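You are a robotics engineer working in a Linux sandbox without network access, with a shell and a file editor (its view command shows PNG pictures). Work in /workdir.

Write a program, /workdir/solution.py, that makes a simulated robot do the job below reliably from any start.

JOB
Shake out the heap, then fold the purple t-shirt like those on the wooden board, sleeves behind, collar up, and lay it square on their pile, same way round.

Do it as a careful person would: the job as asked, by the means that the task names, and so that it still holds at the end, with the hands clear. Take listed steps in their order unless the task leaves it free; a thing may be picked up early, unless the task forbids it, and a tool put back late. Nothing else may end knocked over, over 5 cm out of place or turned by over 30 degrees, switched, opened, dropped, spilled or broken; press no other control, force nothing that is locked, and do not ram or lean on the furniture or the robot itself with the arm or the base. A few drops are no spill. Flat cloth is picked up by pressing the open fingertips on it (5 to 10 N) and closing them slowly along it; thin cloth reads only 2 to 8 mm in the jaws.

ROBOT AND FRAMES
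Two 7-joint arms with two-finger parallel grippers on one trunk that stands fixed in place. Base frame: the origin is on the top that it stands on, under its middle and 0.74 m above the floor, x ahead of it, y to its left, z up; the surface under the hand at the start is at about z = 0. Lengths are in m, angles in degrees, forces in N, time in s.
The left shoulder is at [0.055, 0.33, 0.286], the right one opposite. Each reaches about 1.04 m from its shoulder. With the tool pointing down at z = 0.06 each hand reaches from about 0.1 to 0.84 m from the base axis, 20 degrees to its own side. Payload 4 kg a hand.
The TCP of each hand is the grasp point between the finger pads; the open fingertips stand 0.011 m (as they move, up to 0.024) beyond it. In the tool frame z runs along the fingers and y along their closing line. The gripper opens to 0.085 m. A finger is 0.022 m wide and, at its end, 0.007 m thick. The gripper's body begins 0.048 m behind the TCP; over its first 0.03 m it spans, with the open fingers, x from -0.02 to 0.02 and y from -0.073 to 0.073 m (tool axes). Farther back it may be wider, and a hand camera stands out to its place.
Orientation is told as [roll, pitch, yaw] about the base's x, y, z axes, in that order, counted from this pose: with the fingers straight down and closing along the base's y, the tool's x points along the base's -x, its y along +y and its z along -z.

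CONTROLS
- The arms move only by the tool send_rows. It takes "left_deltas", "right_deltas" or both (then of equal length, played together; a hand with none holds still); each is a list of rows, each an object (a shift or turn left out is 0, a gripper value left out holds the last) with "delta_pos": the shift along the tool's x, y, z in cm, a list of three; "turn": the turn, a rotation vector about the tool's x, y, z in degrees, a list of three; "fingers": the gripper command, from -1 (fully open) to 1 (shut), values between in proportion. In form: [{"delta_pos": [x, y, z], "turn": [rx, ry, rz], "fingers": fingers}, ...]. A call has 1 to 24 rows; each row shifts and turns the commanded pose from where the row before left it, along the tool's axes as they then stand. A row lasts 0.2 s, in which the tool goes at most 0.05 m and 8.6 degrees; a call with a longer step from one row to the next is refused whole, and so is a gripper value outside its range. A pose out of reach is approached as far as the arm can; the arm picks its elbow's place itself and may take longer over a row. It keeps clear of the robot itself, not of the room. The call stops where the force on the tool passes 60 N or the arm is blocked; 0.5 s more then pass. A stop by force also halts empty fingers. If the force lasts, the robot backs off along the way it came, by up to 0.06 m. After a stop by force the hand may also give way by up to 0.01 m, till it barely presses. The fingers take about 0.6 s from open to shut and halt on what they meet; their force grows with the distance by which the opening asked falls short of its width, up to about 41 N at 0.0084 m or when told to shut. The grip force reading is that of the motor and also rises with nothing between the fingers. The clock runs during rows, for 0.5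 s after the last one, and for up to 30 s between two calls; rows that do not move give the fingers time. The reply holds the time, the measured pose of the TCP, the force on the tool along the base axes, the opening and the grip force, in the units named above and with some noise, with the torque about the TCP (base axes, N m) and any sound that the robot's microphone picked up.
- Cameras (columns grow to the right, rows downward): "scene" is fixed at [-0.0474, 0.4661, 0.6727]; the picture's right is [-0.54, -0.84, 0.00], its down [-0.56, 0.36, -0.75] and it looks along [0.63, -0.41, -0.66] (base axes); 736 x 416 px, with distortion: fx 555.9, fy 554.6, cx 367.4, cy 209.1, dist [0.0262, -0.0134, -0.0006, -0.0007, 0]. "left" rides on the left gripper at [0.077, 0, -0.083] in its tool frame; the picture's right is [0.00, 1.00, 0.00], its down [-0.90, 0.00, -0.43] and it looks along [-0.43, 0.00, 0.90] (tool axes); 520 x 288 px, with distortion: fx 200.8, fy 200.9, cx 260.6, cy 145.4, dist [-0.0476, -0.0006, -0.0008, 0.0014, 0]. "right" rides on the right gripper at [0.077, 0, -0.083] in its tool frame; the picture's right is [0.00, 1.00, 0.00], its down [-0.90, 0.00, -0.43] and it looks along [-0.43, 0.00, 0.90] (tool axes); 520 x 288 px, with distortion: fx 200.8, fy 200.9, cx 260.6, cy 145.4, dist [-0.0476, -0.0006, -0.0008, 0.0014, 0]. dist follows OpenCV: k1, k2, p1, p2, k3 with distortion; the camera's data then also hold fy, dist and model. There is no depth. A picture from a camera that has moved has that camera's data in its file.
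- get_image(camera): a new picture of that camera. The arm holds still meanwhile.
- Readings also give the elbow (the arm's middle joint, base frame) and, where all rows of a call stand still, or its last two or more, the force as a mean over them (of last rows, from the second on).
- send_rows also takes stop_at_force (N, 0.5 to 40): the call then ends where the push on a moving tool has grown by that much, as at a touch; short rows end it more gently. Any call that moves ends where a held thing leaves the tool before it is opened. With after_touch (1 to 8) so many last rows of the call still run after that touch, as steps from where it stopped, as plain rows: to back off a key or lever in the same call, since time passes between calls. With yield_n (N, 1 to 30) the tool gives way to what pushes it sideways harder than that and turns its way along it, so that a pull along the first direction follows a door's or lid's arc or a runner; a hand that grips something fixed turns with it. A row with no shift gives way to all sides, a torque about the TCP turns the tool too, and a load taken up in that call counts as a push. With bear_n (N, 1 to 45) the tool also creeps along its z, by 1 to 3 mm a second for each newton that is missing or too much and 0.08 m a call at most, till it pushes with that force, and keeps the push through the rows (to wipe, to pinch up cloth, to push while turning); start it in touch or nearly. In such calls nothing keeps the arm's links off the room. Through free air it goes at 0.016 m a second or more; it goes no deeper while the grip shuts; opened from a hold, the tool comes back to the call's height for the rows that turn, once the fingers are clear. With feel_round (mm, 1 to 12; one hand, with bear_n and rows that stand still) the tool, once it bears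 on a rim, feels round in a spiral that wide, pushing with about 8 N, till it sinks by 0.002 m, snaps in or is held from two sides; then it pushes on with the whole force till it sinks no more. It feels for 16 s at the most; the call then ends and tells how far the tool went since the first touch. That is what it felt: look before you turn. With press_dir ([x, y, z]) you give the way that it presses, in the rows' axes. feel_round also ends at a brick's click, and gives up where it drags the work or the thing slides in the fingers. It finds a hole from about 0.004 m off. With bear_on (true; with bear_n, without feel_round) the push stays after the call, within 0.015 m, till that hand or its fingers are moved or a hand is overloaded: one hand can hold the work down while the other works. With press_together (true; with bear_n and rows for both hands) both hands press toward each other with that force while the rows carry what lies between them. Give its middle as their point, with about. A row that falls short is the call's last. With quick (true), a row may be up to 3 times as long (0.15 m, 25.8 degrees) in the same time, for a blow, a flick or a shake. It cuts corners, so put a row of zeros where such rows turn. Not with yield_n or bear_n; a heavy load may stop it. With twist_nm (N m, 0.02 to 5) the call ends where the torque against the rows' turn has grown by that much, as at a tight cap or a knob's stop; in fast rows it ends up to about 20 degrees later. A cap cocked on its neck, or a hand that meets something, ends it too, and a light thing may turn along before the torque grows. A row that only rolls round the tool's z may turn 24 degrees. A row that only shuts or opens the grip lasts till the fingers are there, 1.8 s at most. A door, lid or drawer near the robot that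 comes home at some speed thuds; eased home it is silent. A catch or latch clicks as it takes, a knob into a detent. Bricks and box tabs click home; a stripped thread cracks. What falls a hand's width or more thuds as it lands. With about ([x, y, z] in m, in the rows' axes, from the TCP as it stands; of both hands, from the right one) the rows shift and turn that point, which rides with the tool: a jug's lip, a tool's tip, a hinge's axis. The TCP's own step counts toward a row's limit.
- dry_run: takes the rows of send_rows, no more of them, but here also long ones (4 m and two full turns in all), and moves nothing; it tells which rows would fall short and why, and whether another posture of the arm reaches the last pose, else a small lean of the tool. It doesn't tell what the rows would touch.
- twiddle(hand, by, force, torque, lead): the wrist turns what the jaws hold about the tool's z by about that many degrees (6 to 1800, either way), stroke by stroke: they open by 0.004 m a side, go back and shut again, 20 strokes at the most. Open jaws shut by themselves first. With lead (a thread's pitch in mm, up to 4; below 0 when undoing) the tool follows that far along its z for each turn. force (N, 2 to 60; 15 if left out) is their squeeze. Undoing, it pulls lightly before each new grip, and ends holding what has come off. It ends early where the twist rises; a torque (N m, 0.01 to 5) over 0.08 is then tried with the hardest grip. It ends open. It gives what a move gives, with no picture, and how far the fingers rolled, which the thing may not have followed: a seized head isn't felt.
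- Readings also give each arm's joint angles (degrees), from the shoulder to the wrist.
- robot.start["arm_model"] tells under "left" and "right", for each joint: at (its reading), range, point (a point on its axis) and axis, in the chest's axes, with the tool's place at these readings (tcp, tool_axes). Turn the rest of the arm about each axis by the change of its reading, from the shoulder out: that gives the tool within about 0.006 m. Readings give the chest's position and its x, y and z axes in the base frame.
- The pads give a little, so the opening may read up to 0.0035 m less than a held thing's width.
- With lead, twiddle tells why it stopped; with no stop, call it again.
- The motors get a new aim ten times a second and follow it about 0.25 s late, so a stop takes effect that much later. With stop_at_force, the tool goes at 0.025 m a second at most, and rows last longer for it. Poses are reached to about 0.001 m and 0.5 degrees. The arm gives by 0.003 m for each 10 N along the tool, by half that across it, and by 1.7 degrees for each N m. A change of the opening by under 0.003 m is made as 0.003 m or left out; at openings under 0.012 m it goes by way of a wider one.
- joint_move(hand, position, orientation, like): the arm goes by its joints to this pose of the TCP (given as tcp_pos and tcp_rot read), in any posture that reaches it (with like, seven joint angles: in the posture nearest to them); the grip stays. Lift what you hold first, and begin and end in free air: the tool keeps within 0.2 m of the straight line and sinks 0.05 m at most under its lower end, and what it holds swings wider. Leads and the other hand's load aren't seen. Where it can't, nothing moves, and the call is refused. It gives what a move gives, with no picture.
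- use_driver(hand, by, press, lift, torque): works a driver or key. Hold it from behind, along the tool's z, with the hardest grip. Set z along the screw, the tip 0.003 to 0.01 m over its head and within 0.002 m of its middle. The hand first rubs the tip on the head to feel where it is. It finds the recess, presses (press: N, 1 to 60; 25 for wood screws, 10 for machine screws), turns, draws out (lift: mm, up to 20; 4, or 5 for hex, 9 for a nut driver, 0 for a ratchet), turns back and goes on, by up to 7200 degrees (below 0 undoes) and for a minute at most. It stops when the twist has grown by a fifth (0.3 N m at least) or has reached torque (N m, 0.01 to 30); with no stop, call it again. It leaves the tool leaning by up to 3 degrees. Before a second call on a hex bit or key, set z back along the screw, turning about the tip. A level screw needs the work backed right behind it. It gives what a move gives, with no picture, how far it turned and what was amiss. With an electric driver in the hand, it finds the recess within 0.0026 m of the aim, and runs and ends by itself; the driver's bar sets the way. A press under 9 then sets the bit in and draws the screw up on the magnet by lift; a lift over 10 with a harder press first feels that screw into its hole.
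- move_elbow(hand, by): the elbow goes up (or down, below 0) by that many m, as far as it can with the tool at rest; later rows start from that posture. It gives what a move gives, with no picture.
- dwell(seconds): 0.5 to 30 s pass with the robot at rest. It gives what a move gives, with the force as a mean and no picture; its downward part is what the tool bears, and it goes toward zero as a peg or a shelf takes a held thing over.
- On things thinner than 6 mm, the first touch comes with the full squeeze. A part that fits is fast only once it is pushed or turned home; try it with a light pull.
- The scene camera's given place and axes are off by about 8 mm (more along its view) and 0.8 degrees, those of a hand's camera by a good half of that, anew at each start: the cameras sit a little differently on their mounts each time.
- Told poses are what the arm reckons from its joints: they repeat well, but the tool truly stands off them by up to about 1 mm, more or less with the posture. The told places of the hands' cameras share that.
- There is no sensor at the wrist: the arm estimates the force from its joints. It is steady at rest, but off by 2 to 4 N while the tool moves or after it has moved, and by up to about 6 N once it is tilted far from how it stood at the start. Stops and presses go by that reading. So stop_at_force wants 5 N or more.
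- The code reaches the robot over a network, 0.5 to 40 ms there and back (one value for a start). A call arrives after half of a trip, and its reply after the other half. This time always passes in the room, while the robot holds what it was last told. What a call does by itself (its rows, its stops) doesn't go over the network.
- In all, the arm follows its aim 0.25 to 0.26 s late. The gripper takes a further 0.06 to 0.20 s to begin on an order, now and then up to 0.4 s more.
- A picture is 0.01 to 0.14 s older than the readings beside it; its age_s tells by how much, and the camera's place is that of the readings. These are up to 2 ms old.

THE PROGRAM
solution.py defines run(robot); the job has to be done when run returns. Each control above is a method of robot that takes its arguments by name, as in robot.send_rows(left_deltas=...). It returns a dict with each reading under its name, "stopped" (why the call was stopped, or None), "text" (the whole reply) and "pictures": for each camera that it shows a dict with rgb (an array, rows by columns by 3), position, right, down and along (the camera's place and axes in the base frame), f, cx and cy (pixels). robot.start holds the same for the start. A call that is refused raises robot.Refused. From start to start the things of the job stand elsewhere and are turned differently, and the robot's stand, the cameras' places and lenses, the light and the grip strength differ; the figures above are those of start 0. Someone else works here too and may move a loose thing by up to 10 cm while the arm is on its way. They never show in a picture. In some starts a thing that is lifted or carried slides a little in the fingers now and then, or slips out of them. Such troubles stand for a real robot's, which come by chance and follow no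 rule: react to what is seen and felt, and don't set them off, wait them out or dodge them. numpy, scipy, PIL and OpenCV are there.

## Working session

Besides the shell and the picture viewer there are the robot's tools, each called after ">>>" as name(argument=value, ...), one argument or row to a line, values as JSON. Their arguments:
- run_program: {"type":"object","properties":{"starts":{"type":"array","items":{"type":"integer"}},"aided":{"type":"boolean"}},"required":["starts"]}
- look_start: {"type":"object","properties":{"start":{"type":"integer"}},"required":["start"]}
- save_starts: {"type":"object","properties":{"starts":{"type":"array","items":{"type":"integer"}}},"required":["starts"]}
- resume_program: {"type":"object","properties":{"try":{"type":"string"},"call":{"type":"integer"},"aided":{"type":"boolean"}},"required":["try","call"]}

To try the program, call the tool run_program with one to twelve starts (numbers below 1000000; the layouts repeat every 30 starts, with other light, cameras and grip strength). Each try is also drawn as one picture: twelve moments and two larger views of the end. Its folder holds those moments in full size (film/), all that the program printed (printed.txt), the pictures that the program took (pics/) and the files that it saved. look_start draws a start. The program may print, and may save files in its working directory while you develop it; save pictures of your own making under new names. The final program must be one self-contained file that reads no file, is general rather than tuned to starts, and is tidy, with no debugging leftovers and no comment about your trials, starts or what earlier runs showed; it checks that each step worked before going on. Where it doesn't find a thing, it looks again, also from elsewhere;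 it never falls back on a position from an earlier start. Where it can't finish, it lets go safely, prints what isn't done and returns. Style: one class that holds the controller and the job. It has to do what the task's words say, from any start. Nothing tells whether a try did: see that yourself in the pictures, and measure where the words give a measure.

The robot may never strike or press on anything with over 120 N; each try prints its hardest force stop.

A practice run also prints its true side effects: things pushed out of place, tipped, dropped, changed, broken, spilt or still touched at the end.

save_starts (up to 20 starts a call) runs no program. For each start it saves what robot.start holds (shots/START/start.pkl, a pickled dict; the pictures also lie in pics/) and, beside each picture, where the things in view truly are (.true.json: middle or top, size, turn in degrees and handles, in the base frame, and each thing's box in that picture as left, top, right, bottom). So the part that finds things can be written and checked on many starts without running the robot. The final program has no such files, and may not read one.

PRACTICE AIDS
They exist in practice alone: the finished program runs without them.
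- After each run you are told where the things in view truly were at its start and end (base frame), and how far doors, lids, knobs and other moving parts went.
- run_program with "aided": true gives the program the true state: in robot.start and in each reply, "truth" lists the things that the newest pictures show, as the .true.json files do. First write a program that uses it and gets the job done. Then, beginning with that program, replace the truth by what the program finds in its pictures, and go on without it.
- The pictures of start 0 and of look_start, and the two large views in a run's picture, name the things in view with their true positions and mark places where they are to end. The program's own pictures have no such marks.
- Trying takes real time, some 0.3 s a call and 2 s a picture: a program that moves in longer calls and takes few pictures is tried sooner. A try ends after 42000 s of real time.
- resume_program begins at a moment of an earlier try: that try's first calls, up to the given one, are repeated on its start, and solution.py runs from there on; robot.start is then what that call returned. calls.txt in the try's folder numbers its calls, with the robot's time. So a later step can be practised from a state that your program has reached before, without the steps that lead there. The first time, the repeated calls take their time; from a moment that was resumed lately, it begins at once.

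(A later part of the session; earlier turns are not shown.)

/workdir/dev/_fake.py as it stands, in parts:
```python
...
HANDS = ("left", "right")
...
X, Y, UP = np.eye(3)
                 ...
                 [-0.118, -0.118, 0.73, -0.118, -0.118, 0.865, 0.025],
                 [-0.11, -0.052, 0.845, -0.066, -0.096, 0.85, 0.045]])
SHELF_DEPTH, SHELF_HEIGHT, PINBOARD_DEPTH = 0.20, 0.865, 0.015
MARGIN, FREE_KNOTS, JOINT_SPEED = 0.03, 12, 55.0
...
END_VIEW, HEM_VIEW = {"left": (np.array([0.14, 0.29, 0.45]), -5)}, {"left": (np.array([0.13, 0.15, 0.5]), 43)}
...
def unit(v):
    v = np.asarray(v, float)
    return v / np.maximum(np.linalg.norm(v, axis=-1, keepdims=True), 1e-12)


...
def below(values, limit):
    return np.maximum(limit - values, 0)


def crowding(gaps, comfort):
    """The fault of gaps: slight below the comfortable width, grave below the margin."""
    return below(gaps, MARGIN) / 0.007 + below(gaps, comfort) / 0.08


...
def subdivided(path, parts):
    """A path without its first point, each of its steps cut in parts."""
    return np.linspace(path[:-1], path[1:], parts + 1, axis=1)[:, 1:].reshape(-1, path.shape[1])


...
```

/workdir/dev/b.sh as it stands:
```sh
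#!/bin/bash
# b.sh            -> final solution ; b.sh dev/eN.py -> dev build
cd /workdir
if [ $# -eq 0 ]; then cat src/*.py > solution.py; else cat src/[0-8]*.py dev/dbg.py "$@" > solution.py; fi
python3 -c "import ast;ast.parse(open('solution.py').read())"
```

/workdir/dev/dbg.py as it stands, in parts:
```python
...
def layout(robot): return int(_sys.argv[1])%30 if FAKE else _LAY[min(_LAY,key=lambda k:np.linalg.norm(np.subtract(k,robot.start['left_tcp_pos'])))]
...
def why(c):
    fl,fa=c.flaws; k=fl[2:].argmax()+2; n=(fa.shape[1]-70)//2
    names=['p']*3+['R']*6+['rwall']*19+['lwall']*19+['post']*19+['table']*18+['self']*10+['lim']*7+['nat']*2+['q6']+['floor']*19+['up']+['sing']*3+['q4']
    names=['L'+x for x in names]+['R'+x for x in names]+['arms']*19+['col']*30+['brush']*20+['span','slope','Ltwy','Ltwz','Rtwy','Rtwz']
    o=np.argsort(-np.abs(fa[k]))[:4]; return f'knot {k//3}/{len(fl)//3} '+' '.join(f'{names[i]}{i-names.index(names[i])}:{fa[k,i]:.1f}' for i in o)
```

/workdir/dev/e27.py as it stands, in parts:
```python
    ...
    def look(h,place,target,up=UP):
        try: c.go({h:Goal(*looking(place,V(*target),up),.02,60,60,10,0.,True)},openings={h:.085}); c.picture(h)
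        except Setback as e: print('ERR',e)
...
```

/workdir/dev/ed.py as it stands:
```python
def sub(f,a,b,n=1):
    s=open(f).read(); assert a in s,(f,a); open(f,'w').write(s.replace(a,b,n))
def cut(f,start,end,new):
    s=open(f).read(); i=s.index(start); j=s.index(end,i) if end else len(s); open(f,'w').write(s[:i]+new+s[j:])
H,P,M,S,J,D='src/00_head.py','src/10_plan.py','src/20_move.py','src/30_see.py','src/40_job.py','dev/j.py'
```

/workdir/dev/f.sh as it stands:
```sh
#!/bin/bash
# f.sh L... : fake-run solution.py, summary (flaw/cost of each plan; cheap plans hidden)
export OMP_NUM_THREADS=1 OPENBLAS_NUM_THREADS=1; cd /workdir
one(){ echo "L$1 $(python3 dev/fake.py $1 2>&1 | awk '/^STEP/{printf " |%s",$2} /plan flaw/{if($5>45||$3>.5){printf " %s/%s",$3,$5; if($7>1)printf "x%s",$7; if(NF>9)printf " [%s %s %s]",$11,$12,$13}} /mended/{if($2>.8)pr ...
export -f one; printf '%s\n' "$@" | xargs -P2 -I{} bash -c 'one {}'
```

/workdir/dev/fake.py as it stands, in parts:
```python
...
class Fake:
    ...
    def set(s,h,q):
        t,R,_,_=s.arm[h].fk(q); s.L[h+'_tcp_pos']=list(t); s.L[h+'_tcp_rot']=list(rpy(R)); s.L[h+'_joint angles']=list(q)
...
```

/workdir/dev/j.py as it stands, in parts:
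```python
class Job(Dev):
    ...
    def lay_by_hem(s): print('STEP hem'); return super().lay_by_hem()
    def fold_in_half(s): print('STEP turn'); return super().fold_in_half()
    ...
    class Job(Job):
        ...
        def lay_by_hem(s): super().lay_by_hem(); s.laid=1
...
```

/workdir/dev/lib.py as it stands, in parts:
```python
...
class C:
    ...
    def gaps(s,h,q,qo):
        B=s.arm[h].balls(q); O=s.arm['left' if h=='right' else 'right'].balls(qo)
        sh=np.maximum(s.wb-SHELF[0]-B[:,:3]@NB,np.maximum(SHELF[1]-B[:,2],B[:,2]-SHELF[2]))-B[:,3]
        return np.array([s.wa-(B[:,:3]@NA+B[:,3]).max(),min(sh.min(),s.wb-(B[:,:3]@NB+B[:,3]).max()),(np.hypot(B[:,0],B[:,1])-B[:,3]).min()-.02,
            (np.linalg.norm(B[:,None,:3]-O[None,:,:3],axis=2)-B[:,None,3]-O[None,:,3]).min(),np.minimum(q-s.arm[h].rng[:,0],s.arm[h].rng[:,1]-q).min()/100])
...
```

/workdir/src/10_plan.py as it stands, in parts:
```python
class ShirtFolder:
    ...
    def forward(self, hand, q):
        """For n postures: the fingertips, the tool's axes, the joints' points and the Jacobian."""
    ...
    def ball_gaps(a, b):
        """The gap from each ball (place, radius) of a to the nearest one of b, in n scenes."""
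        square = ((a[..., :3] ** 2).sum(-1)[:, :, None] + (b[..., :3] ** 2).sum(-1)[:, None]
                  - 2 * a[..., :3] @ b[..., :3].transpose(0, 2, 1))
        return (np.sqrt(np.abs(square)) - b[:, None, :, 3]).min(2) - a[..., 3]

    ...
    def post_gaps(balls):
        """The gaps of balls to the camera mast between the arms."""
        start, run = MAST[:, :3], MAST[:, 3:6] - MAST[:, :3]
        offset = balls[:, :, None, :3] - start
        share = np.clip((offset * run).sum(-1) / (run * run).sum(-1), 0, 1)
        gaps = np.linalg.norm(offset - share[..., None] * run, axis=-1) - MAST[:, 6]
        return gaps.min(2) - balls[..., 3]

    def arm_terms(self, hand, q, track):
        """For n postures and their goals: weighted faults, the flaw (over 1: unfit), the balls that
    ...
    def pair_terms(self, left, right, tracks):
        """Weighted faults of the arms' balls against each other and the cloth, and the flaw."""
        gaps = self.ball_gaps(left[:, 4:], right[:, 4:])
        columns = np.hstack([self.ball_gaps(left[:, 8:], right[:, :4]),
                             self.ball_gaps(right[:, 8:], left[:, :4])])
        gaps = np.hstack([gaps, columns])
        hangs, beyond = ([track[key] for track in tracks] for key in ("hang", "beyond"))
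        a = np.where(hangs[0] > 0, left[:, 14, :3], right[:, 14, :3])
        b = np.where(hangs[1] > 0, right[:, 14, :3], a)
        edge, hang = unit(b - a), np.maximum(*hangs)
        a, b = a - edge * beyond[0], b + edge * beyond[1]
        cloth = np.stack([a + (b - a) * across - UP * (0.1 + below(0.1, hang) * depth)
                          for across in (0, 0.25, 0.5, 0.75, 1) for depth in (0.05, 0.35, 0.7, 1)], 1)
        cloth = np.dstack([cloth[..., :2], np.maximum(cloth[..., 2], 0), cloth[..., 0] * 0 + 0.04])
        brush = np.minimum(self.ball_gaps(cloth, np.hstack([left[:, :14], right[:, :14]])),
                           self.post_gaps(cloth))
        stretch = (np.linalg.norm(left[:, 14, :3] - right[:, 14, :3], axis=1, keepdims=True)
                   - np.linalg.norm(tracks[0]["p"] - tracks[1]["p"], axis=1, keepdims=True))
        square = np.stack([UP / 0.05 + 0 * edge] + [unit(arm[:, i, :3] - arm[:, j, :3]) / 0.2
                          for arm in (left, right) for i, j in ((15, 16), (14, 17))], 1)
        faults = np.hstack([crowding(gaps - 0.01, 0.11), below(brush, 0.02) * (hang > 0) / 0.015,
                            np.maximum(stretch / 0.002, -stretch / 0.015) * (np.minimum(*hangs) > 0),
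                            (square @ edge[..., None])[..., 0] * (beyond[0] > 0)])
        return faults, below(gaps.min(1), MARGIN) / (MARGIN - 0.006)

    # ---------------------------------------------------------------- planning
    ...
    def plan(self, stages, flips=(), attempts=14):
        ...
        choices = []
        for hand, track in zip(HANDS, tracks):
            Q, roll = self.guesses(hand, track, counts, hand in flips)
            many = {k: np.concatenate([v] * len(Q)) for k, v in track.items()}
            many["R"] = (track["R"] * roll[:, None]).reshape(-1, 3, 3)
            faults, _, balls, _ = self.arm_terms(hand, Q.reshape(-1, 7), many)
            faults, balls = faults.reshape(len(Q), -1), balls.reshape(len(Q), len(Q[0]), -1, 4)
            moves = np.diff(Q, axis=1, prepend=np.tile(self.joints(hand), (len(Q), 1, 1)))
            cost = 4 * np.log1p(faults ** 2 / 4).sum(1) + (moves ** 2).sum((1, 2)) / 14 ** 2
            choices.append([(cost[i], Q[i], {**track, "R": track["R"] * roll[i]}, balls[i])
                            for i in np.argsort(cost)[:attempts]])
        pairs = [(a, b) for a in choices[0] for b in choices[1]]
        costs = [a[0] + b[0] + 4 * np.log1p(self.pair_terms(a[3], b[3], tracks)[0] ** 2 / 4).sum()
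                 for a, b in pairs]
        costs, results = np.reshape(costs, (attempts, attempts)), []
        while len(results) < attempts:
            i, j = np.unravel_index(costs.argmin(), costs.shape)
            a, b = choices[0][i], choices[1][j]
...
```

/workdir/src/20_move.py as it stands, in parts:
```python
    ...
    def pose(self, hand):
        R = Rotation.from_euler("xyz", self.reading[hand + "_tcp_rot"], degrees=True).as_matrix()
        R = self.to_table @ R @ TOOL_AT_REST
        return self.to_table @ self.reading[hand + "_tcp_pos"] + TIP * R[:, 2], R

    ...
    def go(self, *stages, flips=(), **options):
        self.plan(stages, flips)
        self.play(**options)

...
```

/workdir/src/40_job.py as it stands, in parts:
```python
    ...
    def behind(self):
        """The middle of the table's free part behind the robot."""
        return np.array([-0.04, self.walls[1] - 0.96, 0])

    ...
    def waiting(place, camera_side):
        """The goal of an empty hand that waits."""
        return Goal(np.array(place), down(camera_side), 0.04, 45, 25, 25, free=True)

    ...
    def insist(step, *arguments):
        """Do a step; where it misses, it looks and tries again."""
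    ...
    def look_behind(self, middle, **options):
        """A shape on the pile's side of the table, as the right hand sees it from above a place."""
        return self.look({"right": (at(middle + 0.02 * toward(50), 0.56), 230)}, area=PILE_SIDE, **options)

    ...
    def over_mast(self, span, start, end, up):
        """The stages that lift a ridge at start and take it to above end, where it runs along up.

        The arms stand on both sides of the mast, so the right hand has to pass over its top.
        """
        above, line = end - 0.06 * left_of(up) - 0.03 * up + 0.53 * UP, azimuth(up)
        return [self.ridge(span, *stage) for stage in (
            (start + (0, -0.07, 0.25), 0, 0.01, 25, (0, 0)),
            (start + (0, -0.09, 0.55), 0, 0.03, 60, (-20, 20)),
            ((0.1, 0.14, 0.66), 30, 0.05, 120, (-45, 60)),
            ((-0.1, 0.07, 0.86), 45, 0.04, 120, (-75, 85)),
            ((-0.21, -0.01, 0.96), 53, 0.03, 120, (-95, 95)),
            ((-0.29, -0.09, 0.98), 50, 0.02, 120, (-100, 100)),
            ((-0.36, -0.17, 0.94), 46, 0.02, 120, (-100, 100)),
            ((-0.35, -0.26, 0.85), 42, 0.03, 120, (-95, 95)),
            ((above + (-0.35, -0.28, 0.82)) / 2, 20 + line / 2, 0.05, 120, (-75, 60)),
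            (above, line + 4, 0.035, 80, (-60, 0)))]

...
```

```bash
cd /workdir && cat > dev/e28.py <<'E'
def exp(robot):
    c=Job(robot); L=layout(robot)
    def gap(p,cap):
        a,run=cap[:3],cap[3:6]-cap[:3]; o=p-a; sh=np.clip(o@run/(run@run),0,1); return np.linalg.norm(o-sh[...,None]*run,axis=-1)-cap[6]
    HEAD=np.array([-0.11, -0.052, 0.845, -0.066, -0.096, 0.85, 0.045])
    c.look(HEM_VIEW); c.go({'right':c.waiting((.33,.08,.3),90)}); c.lay_by_hem(); c.fold_in_half()
    plan=c.plan
    def spy(stages,*a,**k):
        plan(stages,*a,**k)
        if len(stages)>12:
            Q,tracks,counts=c.route; Q=subdivided(Q,4); out=[]
            B=[]
            for h,q,t in zip(HANDS,np.hsplit(Q,2),tracks):
                tr={k:np.repeat(v[1:],4,0) for k,v in t.items()}
                b=c.arm_terms(h,q,tr)[2]; B.append(b); tip,tool=c.forward(h,q)[:2]
                g=gap(b[...,:3],HEAD)-b[...,3]; i=np.unravel_index(g.argmin(),g.shape); k=gap(tip,HEAD).argmin()
                out.append('%s tip %.3f at %s bulge %.3f ball%d %.3f'%(h[0],gap(tip,HEAD).min(),tip[k].round(2),gap(tip+.03*tool[:,:,2],HEAD).min(),i[1],g.min()))
            a,b=B[0][:,14,:3],B[1][:,14,:3]; e=unit(b-a); a,b=a-e*.025,b+e*.11
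            cl=np.stack([a+(b-a)*x-UP*d for x in np.linspace(0,1,7) for d in np.linspace(.1,.4,7)],1); cl=np.dstack([cl,cl[...,0]*0]); hi=a[:,2]>.6
            out.append('cloth-post %.3f cloth-larm %.3f cloth-rarm %.3f'%(c.post_gaps(cl)[hi].min(),c.ball_gaps(cl,B[0][:,:14])[hi].min(),c.ball_gaps(cl,B[1][:,:14])[hi].min()))
            print('NOTE',' | '.join(out))
    c.plan=spy
    c.insist(c.fold_onto_pile)
E
cp -r src old/src_ctx14a; dev/b.sh dev/j.py dev/e28.py; sed -i 's/cut -c1-420/cut -c1-620/' dev/f.sh; time dev/f.sh 25 3 22 1 20 27
```

```text
L3  |hem 0.46/252 |turn 0.47/212x4 |carry 0.53/623 NOTE l tip 0.029 at [-0.16  0.    0.84] bulge 0.003 ball14 0.037 | r tip 0.133 at [-0.18  0.02  0.99] bulge 0.155 ball20 0.026 | cloth-post 0.026 cloth-larm 0.187 cloth-rarm 0.204
L25  |hem 0.47/264x2 |turn 0.19/61 |carry 0.62/817x3 NOTE l tip 0.031 at [-0.16  0.    0.84] bulge 0.002 ball14 0.042 | r tip 0.132 at [-0.18  0.02  0.99] bulge 0.132 ball21 0.025 | cloth-post 0.026 cloth-larm 0.124 cloth-rarm 0.154
L22  |hem 0.46/225 |turn 0.39/116x2 |carry 0.72/733x6 NOTE l tip 0.022 at [-0.16 -0.    0.84] bulge -0.005 ball14 0.028 | r tip 0.139 at [-0.2   0.03  0.98] bulge 0.149 ball21 0.026 | cloth-post 0.030 cloth-larm 0.194 cloth-rarm 0.173
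L1  |hem 0.46/249x3 |turn 0.21/60 |carry 0.67/695x4 NOTE l tip 0.034 at [-0.16  0.01  0.84] bulge 0.005 ball14 0.044 | r tip 0.132 at [-0.18  0.02  0.99] bulge 0.136 ball21 0.025 | cloth-post 0.026 cloth-larm 0.122 cloth-rarm 0.159
L20  |hem 0.46/256 |turn 0.47/145x2 |carry 0.50/663x3 NOTE l tip 0.022 at [-0.16 -0.01  0.84] bulge -0.004 ball14 0.029 | r tip 0.137 at [-0.2   0.04  0.98] bulge 0.146 ball20 0.026 | cloth-post 0.029 cloth-larm 0.200 cloth-rarm 0.163
L27  |hem 0.51/254x2 |turn 0.26/89 |carry 0.82/709x11 [67/85 Rlim5:3.1 Rp0:-2.9] NOTE l tip 0.020 at [-0.15 -0.    0.83] bulge -0.003 ball14 0.027 | r tip 0.131 at [-0.23 -0.03  0.97] bulge 0.138 ball19 0.015 | cloth-post 0.005 cloth-larm 0.210 cloth-rarm 0.130
real	2m22.451s
user	3m47.769s
sys	0m4.108s
```

```bash
cd /workdir && cat > /tmp/e.py <<'E'
exec(open('dev/ed.py').read())
sub(H,"[-0.11, -0.052, 0.845, -0.066, -0.096, 0.85, 0.045]])","[-0.116, -0.048, 0.843, -0.066, -0.096, 0.845, 0.052]])")
sub(J,"""            ((-0.1, 0.07, 0.86), 45, 0.04, 120, (-75, 85)),
            ((-0.21, -0.01, 0.96), 53, 0.03, 120, (-95, 95)),""","""            ((-0.115, 0.11, 0.86), 38, 0.025, 120, (-75, 85)),
            ((-0.22, 0.01, 0.96), 49, 0.025, 120, (-95, 95)),""")
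sub(J,"((0.1, 0.14, 0.66), 30, 0.05, 120, (-45, 60)),","((0.09, 0.17, 0.66), 26, 0.05, 120, (-45, 60)),")
E
python3 /tmp/e.py; dev/b.sh dev/j.py dev/e28.py; time dev/f.sh 25 3 22 1 20 27
```

```text
L3  |hem 0.47/252 |turn 0.48/156x2 |carry 0.58/631x2 NOTE l tip 0.070 at [-0.16  0.05  0.83] bulge 0.042 ball14 0.078 | r tip 0.143 at [-0.28 -0.1   0.89] bulge 0.155 ball21 0.026 | cloth-post 0.026 cloth-larm 0.157 cloth-rarm 0.213
L25  |hem 0.47/264x2 |turn 0.20/62 |carry 0.61/806x3 NOTE l tip 0.080 at [-0.18  0.05  0.84] bulge 0.050 ball14 0.090 | r tip 0.138 at [-0.19 -0.19  0.75] bulge 0.128 ball21 0.026 | cloth-post 0.015 cloth-larm 0.107 cloth-rarm 0.151
L1  |hem 0.46/259x3 |turn 0.20/62 |carry 0.61/652x5 NOTE l tip 0.070 at [-0.18  0.04  0.83] bulge 0.043 ball14 0.077 | r tip 0.139 at [-0.19 -0.19  0.75] bulge 0.133 ball21 0.026 | cloth-post 0.029 cloth-larm 0.140 cloth-rarm 0.155
L22  |hem 0.46/225 |turn 0.39/116 |carry 0.82/674x10 [29/83 Rrwall9:3.6 Ltwz0:1.1] NOTE l tip 0.063 at [-0.15  0.04  0.82] bulge 0.037 ball13 0.063 | r tip 0.141 at [-0.24 -0.01  0.97] bulge 0.150 ball21 0.026 | cloth-post 0.022 cloth-larm 0.175 cloth-rarm 0.213
L20  |hem 0.46/245 |turn 0.47/145x2 |carry 0.58/694x2 NOTE l tip 0.069 at [-0.16  0.05  0.83] bulge 0.041 ball13 0.049 | r tip 0.144 at [-0.25 -0.02  0.96] bulge 0.147 ball21 0.027 | cloth-post 0.027 cloth-larm 0.158 cloth-rarm 0.168
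L27  |hem 0.52/254x2 |turn 0.23/85 |carry 0.64/760x3 NOTE l tip 0.056 at [-0.15  0.04  0.82] bulge 0.030 ball14 0.063 | r tip 0.137 at [-0.16  0.08  0.96] bulge 0.138 ball19 0.020 | cloth-post -0.023 cloth-larm 0.176 cloth-rarm 0.136
real	2m4.960s
user	3m34.087s
sys	0m3.857s
```

```bash
cd /workdir && python3 - <<'E'
s=open('dev/e28.py').read()
s=s.replace("            print('NOTE',","            g=np.where(hi[:,None],c.post_gaps(cl),9); i=np.unravel_index(g.argmin(),g.shape); out.append('at %s k%d a%s b%s'%(cl[i][:3].round(2),i[0]//4,a[i[0]].round(2),b[i[0]].round(2)))\n            print('NOTE',")
open('dev/e28.py','w').write(s)
E
dev/b.sh dev/j.py dev/e28.py; time dev/f.sh 25 27
```

```text
L27  |hem 0.52/254x2 |turn 0.23/85 |carry 0.64/760x3 NOTE l tip 0.056 at [-0.15  0.04  0.82] bulge 0.030 ball14 0.063 | r tip 0.137 at [-0.16  0.08  0.96] bulge 0.138 ball19 0.020 | cloth-post -0.023 cloth-larm 0.176 cloth-rarm 0.136 | at [-0.13 -0.03  0.82] k48 a[-0.43 -0.2   0.95] b[-0.13 -0.03  0.97]
L25  |hem 0.47/264x2 |turn 0.20/62 |carry 0.61/806x3 NOTE l tip 0.080 at [-0.18  0.05  0.84] bulge 0.050 ball14 0.090 | r tip 0.138 at [-0.19 -0.19  0.75] bulge 0.128 ball21 0.026 | cloth-post 0.015 cloth-larm 0.107 cloth-rarm 0.151 | at [-0.14  0.02  0.84] k47 a[-0.38 -0.15  0.98] b[-0.09  0.05  1.  ]
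real	0m37.157s
user	1m4.450s
sys	0m1.099s
```

```bash
cd /workdir && (time dev/f.sh 0 2 4 5 6 7 8 9 10 11 12 13 14 15 16 17 18 19 21 23 24 26 28 29) 2>&1 | sed 's/|hem.*|carry//' | tee /tmp/carryA.txt
```

```text
< truncated: earlier output is in /tmp/bash_jobs.1000/b02bfde909e1/stdout >
all14 0.077 | r tip 0.139 at [-0.24 -0.01  0.97] bulge 0.153 ball21 0.025 | cloth-post 0.021 cloth-larm 0.158 cloth-rarm 0.223 | at [-0.15  0.01  0.84] k45 a[-0.39 -0.16  0.97] b[-0.1   0.05  0.99]
L4   0.55/625x2 NOTE l tip 0.069 at [-0.16  0.05  0.83] bulge 0.041 ball14 0.077 | r tip 0.144 at [-0.25 -0.02  0.96] bulge 0.158 ball21 0.028 | cloth-post 0.027 cloth-larm 0.160 cloth-rarm 0.208 | at [-0.18 -0.02  0.81] k48 a[-0.46 -0.24  0.92] b[-0.18 -0.02  0.91]
L0  0.80/32x9 [10/12 Lpost11:3.5 Llim5:0.9]  0.56/596x4 NOTE l tip 0.067 at [-0.16  0.05  0.82] bulge 0.041 ball14 0.075 | r tip 0.145 at [-0.25 -0.02  0.97] bulge 0.145 ball21 0.027 | cloth-post 0.027 cloth-larm 0.139 cloth-rarm 0.164 | at [-0.19 -0.02  0.81] k50 a[-0.46 -0.24  0.92] b[-0.19 -0.02  0.91]
L5   0.74/707x7 NOTE l tip 0.053 at [-0.15  0.04  0.83] bulge 0.027 ball14 0.060 | r tip 0.139 at [-0.17  0.08  0.96] bulge 0.140 ball19 0.025 | cloth-post 0.013 cloth-larm 0.181 cloth-rarm 0.107 | at [-0.18 -0.03  0.84] k50 a[-0.46 -0.23  0.93] b[-0.18 -0.03  0.94]
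L6   0.56/521x4 NOTE twisted 101 NOTE l tip 0.068 at [-0.16  0.05  0.82] bulge 0.041 ball14 0.076 | r tip 0.138 at [-0.23 -0.04  0.98] bulge 0.135 ball19 0.021 | cloth-post -0.011 cloth-larm 0.160 cloth-rarm 0.161 | at [-0.14 -0.02  0.86] k49 a[-0.44 -0.21  0.94] b[-0.14 -0.02  0.96]
L8   0.58/546x2 NOTE l tip 0.070 at [-0.16  0.05  0.82] bulge 0.043 ball14 0.078 | r tip 0.140 at [-0.16  0.08  0.97] bulge 0.154 ball19 0.024 | cloth-post 0.002 cloth-larm 0.163 cloth-rarm 0.198 | at [-0.17 -0.03  0.84] k47 a[-0.45 -0.22  0.93] b[-0.17 -0.03  0.94]
L7   0.56/15x3 0.57/692x5 NOTE l tip 0.066 at [-0.16  0.04  0.82] bulge 0.040 ball13 0.069 | r tip 0.146 at [-0.24 -0.01  0.98] bulge 0.145 ball21 0.027 | cloth-post 0.028 cloth-larm 0.148 cloth-rarm 0.147 | at [-0.19 -0.02  0.81] k50 a[-0.46 -0.24  0.92] b[-0.19 -0.02  0.91]
L9   0.48/663x2 NOTE l tip 0.071 at [-0.16  0.05  0.83] bulge 0.043 ball13 0.076 | r tip 0.142 at [-0.24 -0.01  0.98] bulge 0.156 ball21 0.026 | cloth-post 0.025 cloth-larm 0.146 cloth-rarm 0.219 | at [-0.16  0.02  0.84] k45 a[-0.39 -0.16  0.97] b[-0.11  0.05  0.99]
L10   0.62/600x3 NOTE l tip 0.062 at [-0.16  0.04  0.82] bulge 0.037 ball14 0.069 | r tip 0.137 at [-0.16  0.07  0.97] bulge 0.140 ball19 0.021 | cloth-post -0.008 cloth-larm 0.156 cloth-rarm 0.150 | at [-0.15 -0.02  0.86] k48 a[-0.44 -0.21  0.94] b[-0.15 -0.02  0.96]
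L11   0.67/733x4 NOTE l tip 0.055 at [-0.15  0.04  0.83] bulge 0.029 ball14 0.061 | r tip 0.137 at [-0.18  0.07  0.96] bulge 0.141 ball19 0.023 | cloth-post -0.014 cloth-larm 0.180 cloth-rarm 0.137 | at [-0.15 -0.03  0.85] k48 a[-0.4  -0.2   0.96] b[-0.1   0.01  1.01]
L12   0.64/817x3 NOTE l tip 0.079 at [-0.18  0.05  0.84] bulge 0.049 ball14 0.089 | r tip 0.136 at [-0.19 -0.19  0.75] bulge 0.128 ball21 0.026 | cloth-post 0.016 cloth-larm 0.109 cloth-rarm 0.137 | at [-0.13  0.02  0.84] k47 a[-0.38 -0.15  0.98] b[-0.08  0.05  1.  ]
L13   0.43/554x2 NOTE l tip 0.069 at [-0.16  0.05  0.83] bulge 0.042 ball14 0.077 | r tip 0.143 at [-0.21  0.02  0.99] bulge 0.156 ball21 0.025 | cloth-post 0.026 cloth-larm 0.158 cloth-rarm 0.219 | at [-0.18 -0.03  0.81] k48 a[-0.46 -0.24  0.92] b[-0.18 -0.03  0.91]
L14   0.58/613x2 NOTE l tip 0.070 at [-0.17  0.05  0.83] bulge 0.041 ball14 0.080 | r tip 0.144 at [-0.25 -0.02  0.96] bulge 0.151 ball21 0.027 | cloth-post 0.027 cloth-larm 0.153 cloth-rarm 0.194 | at [-0.18 -0.02  0.81] k48 a[-0.46 -0.24  0.92] b[-0.18 -0.02  0.91]
L16   0.57/692x3 NOTE l tip 0.069 at [-0.16  0.05  0.82] bulge 0.042 ball13 0.058 | r tip 0.145 at [-0.25 -0.02  0.97] bulge 0.149 ball21 0.027 | cloth-post 0.027 cloth-larm 0.158 cloth-rarm 0.194 | at [-0.18 -0.03  0.81] k48 a[-0.46 -0.24  0.92] b[-0.18 -0.03  0.91]
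L17   0.50/630x2 NOTE l tip 0.068 at [-0.16  0.05  0.83] bulge 0.040 ball14 0.077 | r tip 0.141 at [-0.22 -0.    0.98] bulge 0.155 ball21 0.025 | cloth-post 0.024 cloth-larm 0.142 cloth-rarm 0.218 | at [-0.15  0.02  0.84] k45 a[-0.39 -0.16  0.97] b[-0.11 
Still running in the background as job /tmp/bash_jobs.1000/b02bfde909e1 (pid 10559).
```

```bash
cd /workdir && sleep 120; tail -9 /tmp/carryA.txt | cut -c1-260; cat > /tmp/e.py <<'E'
exec(open('dev/ed.py').read())
sub(P,"""        return faults, below(gaps.min(1), MARGIN) / (MARGIN - 0.006)
""","""        snag = np.minimum(below(brush.min(1), 0.01) / 0.06, 0.75) * (beyond[0][:, 0] > 0)
        return faults, np.maximum(below(gaps.min(1), MARGIN) / (MARGIN - 0.006), snag)
""")
E
python3 /tmp/e.py
```

```text
L21   0.69/625x5 NOTE l tip 0.070 at [-0.16  0.05  0.82] bulge 0.044 ball14 0.077 | r tip 0.132 at [-0.18 -0.19  0.74] bulge 0.124 ball19 0.023 | cloth-post 0.002 cloth-larm 0.157 cloth-rarm 0.133 | at [-0.16 -0.01  0.85] k49 a[-0.44 -0.21  0.94] b[-0.16 -0.01
L26   0.56/677x3 NOTE l tip 0.070 at [-0.16  0.05  0.83] bulge 0.043 ball14 0.079 | r tip 0.143 at [-0.23  0.    0.98] bulge 0.157 ball21 0.026 | cloth-post 0.026 cloth-larm 0.148 cloth-rarm 0.219 | at [-0.18 -0.03  0.81] k48 a[-0.46 -0.23  0.91] b[-0.18 -0.03
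L28   0.59/672x2 NOTE l tip 0.070 at [-0.16  0.05  0.83] bulge 0.042 ball13 0.060 | r tip 0.144 at [-0.25 -0.02  0.96] bulge 0.149 ball21 0.027 | cloth-post 0.027 cloth-larm 0.159 cloth-rarm 0.164 | at [-0.18 -0.02  0.81] k48 a[-0.46 -0.24  0.92] b[-0.18 -0.02
L29   0.55/565x3 NOTE l tip 0.068 at [-0.16  0.04  0.82] bulge 0.042 ball14 0.075 | r tip 0.145 at [-0.24 -0.01  0.98] bulge 0.150 ball21 0.027 | cloth-post 0.027 cloth-larm 0.163 cloth-rarm 0.198 | at [-0.19 -0.02  0.81] k48 a[-0.46 -0.24  0.92] b[-0.19 -0.02
L24  0.63/31x2  0.50/676x2 NOTE l tip 0.059 at [-0.15  0.04  0.82] bulge 0.031 ball14 0.068 | r tip 0.143 at [-0.16  0.07  0.98] bulge 0.151 ball21 0.025 | cloth-post 0.026 cloth-larm 0.166 cloth-rarm 0.182 | at [-0.18 -0.03  0.81] k49 a[-0.46 -0.24  0.92] b[-

real	10m15.076s
user	17m27.495s
sys	0m16.238s
```

```bash
cd /workdir && dev/b.sh dev/j.py dev/e28.py; (time dev/f.sh 5 6 8 10 11 21 27 25) 2>&1 | sed 's/|hem.*|carry//' | cut -c1-300
```

```text
L5   0.74/707x7 NOTE l tip 0.053 at [-0.15  0.04  0.83] bulge 0.027 ball14 0.060 | r tip 0.139 at [-0.17  0.08  0.96] bulge 0.140 ball19 0.025 | cloth-post 0.013 cloth-larm 0.181 cloth-rarm 0.107 | at [-0.18 -0.03  0.84] k50 a[-0.46 -0.23  0.93] b[-0.18 -0.03  0.94]
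L6   0.60/656x5 NOTE l tip 0.069 at [-0.18  0.04  0.83] bulge 0.043 ball14 0.077 | r tip 0.138 at [-0.19 -0.19  0.75] bulge 0.132 ball20 0.027 | cloth-post 0.029 cloth-larm 0.142 cloth-rarm 0.158 | at [-0.19 -0.04  0.8 ] k51 a[-0.47 -0.25  0.91] b[-0.19 -0.04  0.9 ]
L8   0.45/604x3 NOTE l tip 0.069 at [-0.16  0.05  0.82] bulge 0.041 ball14 0.079 | r tip 0.143 at [-0.23  0.    0.98] bulge 0.157 ball21 0.025 | cloth-post 0.026 cloth-larm 0.153 cloth-rarm 0.210 | at [-0.18 -0.03  0.81] k48 a[-0.46 -0.23  0.92] b[-0.18 -0.03  0.91]
L10   0.71/625x5 NOTE l tip 0.064 at [-0.15  0.05  0.82] bulge 0.037 ball14 0.072 | r tip 0.138 at [-0.18  0.07  0.96] bulge 0.155 ball19 0.024 | cloth-post 0.008 cloth-larm 0.171 cloth-rarm 0.160 | at [-0.17 -0.03  0.84] k49 a[-0.46 -0.23  0.93] b[-0.17 -0.03  0.94]
L11   0.75/733x7 NOTE l tip 0.055 at [-0.15  0.04  0.83] bulge 0.029 ball14 0.061 | r tip 0.137 at [-0.18  0.07  0.96] bulge 0.141 ball19 0.023 | cloth-post -0.014 cloth-larm 0.180 cloth-rarm 0.137 | at [-0.15 -0.03  0.85] k48 a[-0.4  -0.2   0.96] b[-0.1   0.01  1.01]
L21   0.72/683x6 NOTE l tip 0.069 at [-0.16  0.05  0.82] bulge 0.040 ball14 0.079 | r tip 0.128 at [-0.18 -0.18  0.75] bulge 0.119 ball21 0.026 | cloth-post 0.019 cloth-larm 0.149 cloth-rarm 0.128 | at [-0.14  0.02  0.84] k47 a[-0.38 -0.15  0.98] b[-0.09  0.05  1.  ]
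L25   0.61/806x3 NOTE l tip 0.080 at [-0.18  0.05  0.84] bulge 0.050 ball14 0.090 | r tip 0.138 at [-0.19 -0.19  0.75] bulge 0.128 ball21 0.026 | cloth-post 0.015 cloth-larm 0.107 cloth-rarm 0.151 | at [-0.14  0.02  0.84] k47 a[-0.38 -0.15  0.98] b[-0.09  0.05  1.  ]
L27   0.75/760x7 NOTE l tip 0.056 at [-0.15  0.04  0.82] bulge 0.030 ball14 0.063 | r tip 0.137 at [-0.16  0.08  0.96] bulge 0.138 ball19 0.020 | cloth-post -0.023 cloth-larm 0.176 cloth-rarm 0.136 | at [-0.13 -0.03  0.82] k48 a[-0.43 -0.2   0.95] b[-0.13 -0.03  0.97]

real	3m22.800s
user	5m55.283s
sys	0m6.350s
```

```bash
cd /workdir && cat > dev/e29.py <<'E'
def exp(robot):
    c=Job(robot); L=layout(robot)
    c.look(HEM_VIEW); c.go({'right':c.waiting((.33,.08,.3),90)}); c.lay_by_hem(); c.fold_in_half()
    ref=c.refine
    def spy(Q,t,slip=12.):
        r=ref(Q,t,slip)
        if len(Q)>60:
            c.flaws=c.stash
            print('ATT flaw %.2f cost %.0f rolls %+.0f %+.0f'%(r[2],r[1],t[0]['R'][14][0,0],t[1]['R'][14][0,0]),r[0][48].round().astype(int),why(c))
        return r
    c.refine=spy
    c.insist(c.fold_onto_pile)
E
dev/b.sh dev/j.py dev/e29.py; export OMP_NUM_THREADS=1 OPENBLAS_NUM_THREADS=1; (python3 dev/fake.py 27 | grep ATT > /tmp/a27; python3 dev/fake.py 13 | grep ATT > /tmp/a13) & python3 dev/fake.py 11 | grep ATT > /tmp/a11;  python3 dev/fake.py 5 | grep ATT > /tmp/a5; wait; tail -n 20 /tmp/a27 /tmp/a11 /tmp/a13 /tmp/a5
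```

```text
==> /tmp/a27 <==
ATT flaw 1.22 cost 1129 rolls +1 -1 [  26  -46  -22   36  -66   66 -102    1  -34  -80   41   17   45   45] knot 66/84 Rp0:-2.8 Rlim5:2.3 Lp1:-2.2 Ltwz0:2.2
ATT flaw 3.06 cost 1016 rolls +1 -1 [ 24 -44 -17  36 -74  67 -97  -6 -27 -58  33 -46  55  83] knot 70/84 Lpost8:11.9 Lpost9:7.8 Lpost18:3.4 arms15:2.3
ATT flaw 0.75 cost 760 rolls +1 +1 [  22  -43  -12   35  -81   69 -101   16  -22  -73   44   13   38 -104] knot 48/84 brush12:3.7 span0:3.6 Rsing0:3.5 Rup0:2.2
ATT flaw 3.66 cost 912 rolls +1 +1 [ 33 -38 -33  36 -51  61 -96  55  -2 -53  45 -12  37 -76] knot 66/84 Lpost9:14.2 Lpost18:6.7 Lpost8:5.4 Lsing0:2.3
ATT flaw 1.06 cost 732 rolls +1 -1 [ 22 -44 -13  36 -81  69 -96  -6 -27 -56  34 -51  55  90] knot 67/84 Rrwall4:4.5 Rtwz0:-2.9 Rp0:-2.7 Rlim5:2.6
ATT flaw 6.40 cost 1504 rolls -1 -1 [ 33 -42 -38  36 -45  59  73  -4 -33 -73  33  -5  50  58] knot 66/84 Rlim5:5.8 Rp0:-5.8 span0:2.6 Ltwz0:1.5
ATT flaw 3.60 cost 1926 rolls +1 +1 [ 24 -41 -16  35 -81  67 -98 130  11 -27  36 -90 -61  51] knot 70/84 Lpost8:13.9 Lpost9:4.5 Rq60:4.1 Rsing0:3.4

==> /tmp/a11 <==
ATT flaw 0.90 cost 1095 rolls +1 -1 [  26  -46  -21   36  -68   66 -101    0  -33  -80   38   13   47   49] knot 66/84 Rp0:-2.7 Lp1:-2.6 Rlim5:2.3 Lpost16:2.3
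ATT flaw 0.79 cost 712 rolls +1 -1 [ 23 -44 -15  36 -78  68 -95  -3 -26 -63  34 -34  51  81] knot 66/84 Rlim5:4.1 Rp0:-2.8 Ltwz0:2.3 Rtwz0:-1.4
ATT flaw 3.74 cost 939 rolls +1 +1 [  32  -40  -32   36  -55   60  -99   11  -24  -73   41    6   40 -100] knot 66/84 Lpost9:14.5 Lpost18:6.6 Lpost8:5.2 Lsing0:2.2
ATT flaw 0.75 cost 733 rolls +1 +1 [ 21 -42 -11  36 -82  70 -97  34 -10 -62  46 -11  36 -83] knot 50/84 brush16:4.7 Rpost15:1.9 Rsing0:1.6 Lup0:1.6
ATT flaw 1.19 cost 694 rolls +1 -1 [ 22 -45 -12  36 -82  70 -95  -8 -30 -53  33 -48  54  85] knot 67/84 Rrwall4:4.9 Rtwz0:-3.4 Ltwz0:1.7 Rtwy0:-1.2
ATT flaw 3.18 cost 1857 rolls +1 +1 [  22  -41  -14   35  -84   68 -101  126   11  -30   37  -92  -59   49] knot 69/84 Lpost8:12.4 Lpost9:4.2 Rq60:4.1 Lpost18:3.7
ATT flaw 3.14 cost 1729 rolls +1 +1 [ 38 -39 -32  46 -62  55 -64 117   4  25  39 -53  51 -42] knot 65/84 Lpost9:12.2 Lpost8:6.7 Lpost18:4.2 Lsing0:1.8

==> /tmp/a13 <==
ATT flaw 0.54 cost 579 rolls +1 -1 [  25  -48  -22   36  -68   66 -108    0  -33  -73   37   -5   50   59] knot 47/83 Rpost17:2.5 Rsing0:1.9 Rup0:1.9 brush12:1.8
ATT flaw 0.43 cost 554 rolls +1 -1 [  23  -48  -19   36  -75   67 -101   -2  -34  -66   35  -20   52   65] knot 49/83 Rp2:-1.5 Ltwz0:-1.5 brush16:1.4 Lup0:1.3

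==> /tmp/a5 <==
ATT flaw 0.80 cost 955 rolls +1 -1 [ 29 -41 -19  35 -67  66 -97   7 -24 -73  40   3  42  59] knot 67/85 Rp0:-2.8 Lp1:-2.7 Ltwy0:-2.6 Ltwz0:2.6
ATT flaw 3.24 cost 955 rolls +1 -1 [ 26 -41 -14  36 -75  70 -94  -8 -24 -59  33 -49  54  89] knot 71/85 Lpost8:12.6 Lpost9:5.5 Lpost18:3.0 arms15:2.9
ATT flaw 0.74 cost 707 rolls +1 +1 [ 23 -42  -8  35 -81  72 -97   1 -22 -65  37 -32  47 -80] knot 51/85 Rpost15:3.3 brush16:2.8 Rtwy0:1.7 Ltwz0:-1.6
ATT flaw 3.55 cost 847 rolls +1 +1 [ 35 -38 -29  36 -55  62 -95   4 -23 -68  38 -13  44 -93] knot 66/85 Lpost9:13.7 Lpost18:6.6 Lpost8:4.2 Lsing0:1.7
ATT flaw 3.26 cost 1174 rolls +1 -1 [ 38 -38 -31  39 -54  60 -79 -14 -22 -57  33 -66  58  97] knot 65/85 Lpost9:12.6 Lpost8:5.8 Lpost18:4.2 Lsing0:2.1
ATT flaw 2.83 cost 1129 rolls +1 -1 [ 23 -42  -8  36 -83  72 -97  -2 -26 -70  34 -13  49  67] knot 68/85 Lpost18:11.0 Lpost9:10.0 Lpost17:3.5 Rlim5:2.7
ATT flaw 1.39 cost 1179 rolls -1 +1 [ 40 -37 -41  36 -33  60  84  70   4 -26  41 -44  47 -43] knot 11/85 LR0:-4.9 Llim6:2.4 LR4:1.8 LR2:-1.1
```

```bash
cd /workdir && cat > /tmp/e.py <<'E'
exec(open('dev/ed.py').read())
sub(P,"""        faults = np.hstack([crowding(gaps - 0.01, 0.11), below(brush, 0.02) * (hang > 0) / 0.015,
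""","""        folded = beyond[0] > 0
        faults = np.hstack([crowding(gaps - 0.01, 0.11),
                            below(brush, 0.02) * (hang > 0) / 0.015 + below(brush, -0.015) * folded / 0.006,
""")
sub(P,"""[..., 0] * (beyond[0] > 0)])
        snag = np.minimum(below(brush.min(1), 0.01) / 0.06, 0.75) * (beyond[0][:, 0] > 0)
""","""[..., 0] * folded])
        snag = np.minimum(below(brush, 0.01) * folded / 0.06, 0.75).max(1)
""")
E
python3 /tmp/e.py; dev/b.sh dev/j.py dev/e28.py; (time dev/f.sh 5 11 27 10 21 25 22 3) 2>&1 | sed 's/|hem.*|carry//' | cut -c1-330
```

```text
L5   0.74/710x7 NOTE l tip 0.054 at [-0.15  0.04  0.83] bulge 0.027 ball14 0.060 | r tip 0.139 at [-0.17  0.08  0.96] bulge 0.140 ball19 0.025 | cloth-post 0.012 cloth-larm 0.181 cloth-rarm 0.107 | at [-0.18 -0.03  0.84] k50 a[-0.46 -0.23  0.93] b[-0.18 -0.03  0.94]
L11   0.75/748x7 NOTE l tip 0.056 at [-0.15  0.04  0.83] bulge 0.030 ball14 0.063 | r tip 0.136 at [-0.18  0.07  0.96] bulge 0.141 ball19 0.020 | cloth-post -0.013 cloth-larm 0.179 cloth-rarm 0.139 | at [-0.15 -0.03  0.86] k49 a[-0.44 -0.23  0.94] b[-0.15 -0.03  0.96]
L10   0.75/602x7 NOTE l tip 0.062 at [-0.16  0.04  0.82] bulge 0.037 ball14 0.068 | r tip 0.137 at [-0.15  0.08  0.96] bulge 0.140 ball19 0.019 | cloth-post -0.008 cloth-larm 0.155 cloth-rarm 0.150 | at [-0.14 -0.02  0.86] k48 a[-0.44 -0.21  0.95] b[-0.14 -0.02  0.96]
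L27   0.75/723x7 NOTE l tip 0.057 at [-0.16  0.04  0.83] bulge 0.031 ball14 0.065 | r tip 0.137 at [-0.16  0.08  0.96] bulge 0.136 ball19 0.019 | cloth-post -0.009 cloth-larm 0.172 cloth-rarm 0.134 | at [-0.14 -0.02  0.87] k48 a[-0.44 -0.21  0.95] b[-0.14 -0.02  0.97]
L25   0.61/811x3 NOTE l tip 0.079 at [-0.18  0.05  0.84] bulge 0.050 ball14 0.090 | r tip 0.138 at [-0.19 -0.19  0.75] bulge 0.128 ball21 0.026 | cloth-post 0.016 cloth-larm 0.107 cloth-rarm 0.151 | at [-0.16  0.01  0.84] k47 a[-0.36 -0.12  0.98] b[-0.06  0.07  1.  ]
L21   0.73/710x6 NOTE l tip 0.069 at [-0.16  0.05  0.82] bulge 0.040 ball14 0.079 | r tip 0.130 at [-0.18 -0.18  0.74] bulge 0.122 ball21 0.026 | cloth-post 0.020 cloth-larm 0.150 cloth-rarm 0.131 | at [-0.16  0.01  0.84] k47 a[-0.36 -0.13  0.98] b[-0.06  0.07  1.  ]
L3   0.50/618x2 NOTE l tip 0.065 at [-0.16  0.04  0.82] bulge 0.039 ball14 0.072 | r tip 0.140 at [-0.23 -0.01  0.98] bulge 0.156 ball21 0.026 | cloth-post 0.016 cloth-larm 0.164 cloth-rarm 0.205 | at [-0.17 -0.01  0.84] k45 a[-0.37 -0.14  0.98] b[-0.07  0.06  1.  ]
L22   0.82/675x10 [29/83 Rrwall9:3.6 Ltwz0:1.1] NOTE l tip 0.063 at [-0.15  0.04  0.82] bulge 0.037 ball13 0.063 | r tip 0.141 at [-0.24 -0.01  0.97] bulge 0.149 ball21 0.025 | cloth-post 0.022 cloth-larm 0.175 cloth-rarm 0.213 | at [-0.15  0.01  0.84] k45 a[-0.39 -0.16  0.97] b[-0.11  0.05  0.99]

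real	3m32.761s
user	6m7.196s
sys	0m6.052s
```

```bash
cd /workdir && cat > /tmp/e.py <<'E'
exec(open('dev/ed.py').read())
sub(P,"""        faults = np.hstack([crowding(gaps - 0.01, 0.11),
                            below(brush, 0.02) * (hang > 0) / 0.015 + below(brush, -0.015) * folded / 0.006,
""","""        faults = np.hstack([crowding(gaps - 0.01, 0.11), below(brush, 0.02) * (hang > 0) / 0.015,
""")
E
python3 /tmp/e.py; grep -n -B6 -A6 "no room" runs/034_start3/log.txt runs/034_start22/log.txt | grep -v TRUE | cut -c1-280
```

```text
runs/034_start3/log.txt-130-#71 pic scene own [[0.365, 0.387, 0.002], [0.371, -0.092, 0.002], [0.339, -0.127, 0.009], [0.332, 0.393, 0.001]] neck [0.447 0.141 0.002] open 0.5
runs/034_start3/log.txt-132-#72 t151.8 rt3821 send l[0.119 0.355 0.045] q[36, 33, -1, 124, 15, 31, 82] Fz-0.9 w0.0248 r[ 0.123 -0.047  0.039] q[53, 43, -11, 129, -21, 40, -142] Fz-0.8 w0.0255  
runs/034_start3/log.txt-133-#73 t152.9 rt3856 send l[0.104 0.355 0.115] q[34, 22, -4, 123, 12, 42, 86] Fz-0.9 w0.0248 r[ 0.107 -0.047  0.109] q[54, 31, -13, 127, -20, 53, -148] Fz-1.7 w0.0255  
runs/034_start3/log.txt-134-STEP carry
runs/034_start3/log.txt-135-  plan flaw 1.15 cost 47 tries 14 in 4.2s knot 11/12 RR0:4.0 RR2:-4.0 Rnat0:-0.8 RR1:-0.7
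runs/034_start3/log.txt:136:Trying again: there is no room for a move
runs/034_start3/log.txt-137-STEP carry
runs/034_start3/log.txt-138-  plan flaw 0.11 cost 19 tries 1 in 0.7s 
runs/034_start3/log.txt-139-#74 t162.4 rt4158 send l[0.279 0.265 0.236] q[41, 16, -8, 105, 8, 43, 80] Fz1.5 w0.0248 r[ 0.009 -0.469  0.454] q[124, -5, -49, 86, -7, 78, 1] Fz-0.5 w0.0849  
runs/034_start3/log.txt-140-#75 pic right own [[0.366, 0.387, 0.002], [0.371, -0.092, 0.002], [0.339, -0.127, 0.009], [0.332, 0.393, 0.001]] neck [0.447 0.141 0.002] open 0.51
runs/034_start3/log.txt-142-PILE [-0.029 -0.562  0.047] 0.0 0.3578758755154366 0.28452471885257724
--
runs/034_start22/log.txt-123-#68 pic scene own [[0.399, 0.434, 0.002], [0.367, -0.028, 0.002], [0.346, -0.073, 0.001], [0.328, 0.458, 0.001]] neck [0.449 0.206 0.002] open 0.5
runs/034_start22/log.txt-125-#69 t157.4 rt3677 send l[0.12  0.406 0.044] q[22, 35, -10, 121, 25, 35, 78] Fz2.2 w0.0252 r[ 0.128 -0.002  0.038] q[45, 46, 0, 128, -40, 47, -142] Fz1.7 w0.0252  
runs/034_start22/log.txt-126-#70 t158.7 rt3701 send l[0.105 0.405 0.114] q[19, 25, -13, 120, 20, 46, 85] Fz-0.2 w0.0252 r[ 0.113 -0.003  0.108] q[49, 34, 2, 127, -37, 57, -152] Fz0.2 w0.0252  
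runs/034_start22/log.txt-127-STEP carry
runs/034_start22/log.txt-128-  plan flaw 1.15 cost 46 tries 14 in 5.5s knot 11/12 RR0:4.0 RR2:-4.0 Rnat0:-0.7 RR1:-0.6
runs/034_start22/log.txt:129:Trying again: there is no room for a move
runs/034_start22/log.txt-130-STEP carry
runs/034_start22/log.txt-131-  plan flaw 0.12 cost 20 tries 1 in 0.5s 
runs/034_start22/log.txt-132-#71 t167.7 rt3715 send l[0.246 0.382 0.217] q[20, 18, -17, 105, 11, 48, 78] Fz0.1 w0.0252 r[ 0.071 -0.052  0.38 ] q[68, -19, -20, 108, -9, 80, -68] Fz-1.3 w0.0853  
runs/034_start22/log.txt-133-#72 t170.6 rt3718 send l[0.25  0.38  0.225] q[19, 17, -17, 105, 10, 47, 78] Fz0.2 w0.0252 r[ 0.009 -0.424  0.455] q[120, -11, -41, 89, -14, 81, 12] Fz0.6 w0.0853  
runs/034_start22/log.txt-134-#73 pic right own [[0.399, 0.434, 0.002], [0.367, -0.028, 0.002], [0.347, -0.073, 0.001], [0.328, 0.458, 0.001]] neck [0.449 0.206 0.002] open 0.51
```

```bash
cd /workdir && cat > /tmp/e.py <<'E'
exec(open('dev/ed.py').read())
sub(P,"""            cost = 4 * np.log1p(faults ** 2 / 4).sum(1) + (moves ** 2).sum((1, 2)) / 14 ** 2
""","""            facing = (self.forward(hand, Q[:, -1])[1] * track["R"][-1] * roll)[:, :, 1].sum(1)
            cost = (4 * np.log1p(faults ** 2 / 4).sum(1) + (moves ** 2).sum((1, 2)) / 14 ** 2
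                    + 300 * (facing < -0.6) * track["p_weight"][-1].any())
""")
E
python3 /tmp/e.py
cat > dev/e30.py <<'E'
def exp(robot):
    c=Job(robot)
    for i in range(10):
        for h,q in (('left',[34, 22, -4, 123, 12, 42, 86]),('right',[54, 31, -13, 127, -20, 53, -148])): robot.set(h,np.array(q,float))
        c.reading=robot.L; c.aim={h:c.pose(h) for h in HANDS}; c.play=lambda *a,**k:None
        try: c.look_behind(c.behind())
        except Miss as e: print('ERR',e)
E
dev/b.sh dev/j.py dev/e30.py; export OMP_NUM_THREADS=1 OPENBLAS_NUM_THREADS=1; python3 dev/fake.py 3; cat dev/e15.py
```

```text
walls [0.548 0.434] 45.00000000000001
  plan flaw 0.11 cost 19 tries 3 in 1.6s 
  plan flaw 0.19 cost 34 tries 1 in 0.6s 
  plan flaw 0.12 cost 19 tries 3 in 1.3s 
  plan flaw 1.16 cost 48 tries 14 in 6.6s knot 11/12 RR2:-4.1 RR0:4.0 RR1:-0.8 Rnat0:-0.8
ERR there is no room for a move
  plan flaw 0.13 cost 19 tries 1 in 0.7s 
  plan flaw 0.27 cost 35 tries 3 in 1.6s 
  plan flaw 0.11 cost 20 tries 3 in 1.7s 
  plan flaw 0.30 cost 35 tries 1 in 0.7s 
  plan flaw 0.56 cost 36 tries 3 in 1.9s 
  plan flaw 0.11 cost 19 tries 1 in 0.6s 


ROUNDS=1
def exp(robot):
    Job(robot).work()
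```

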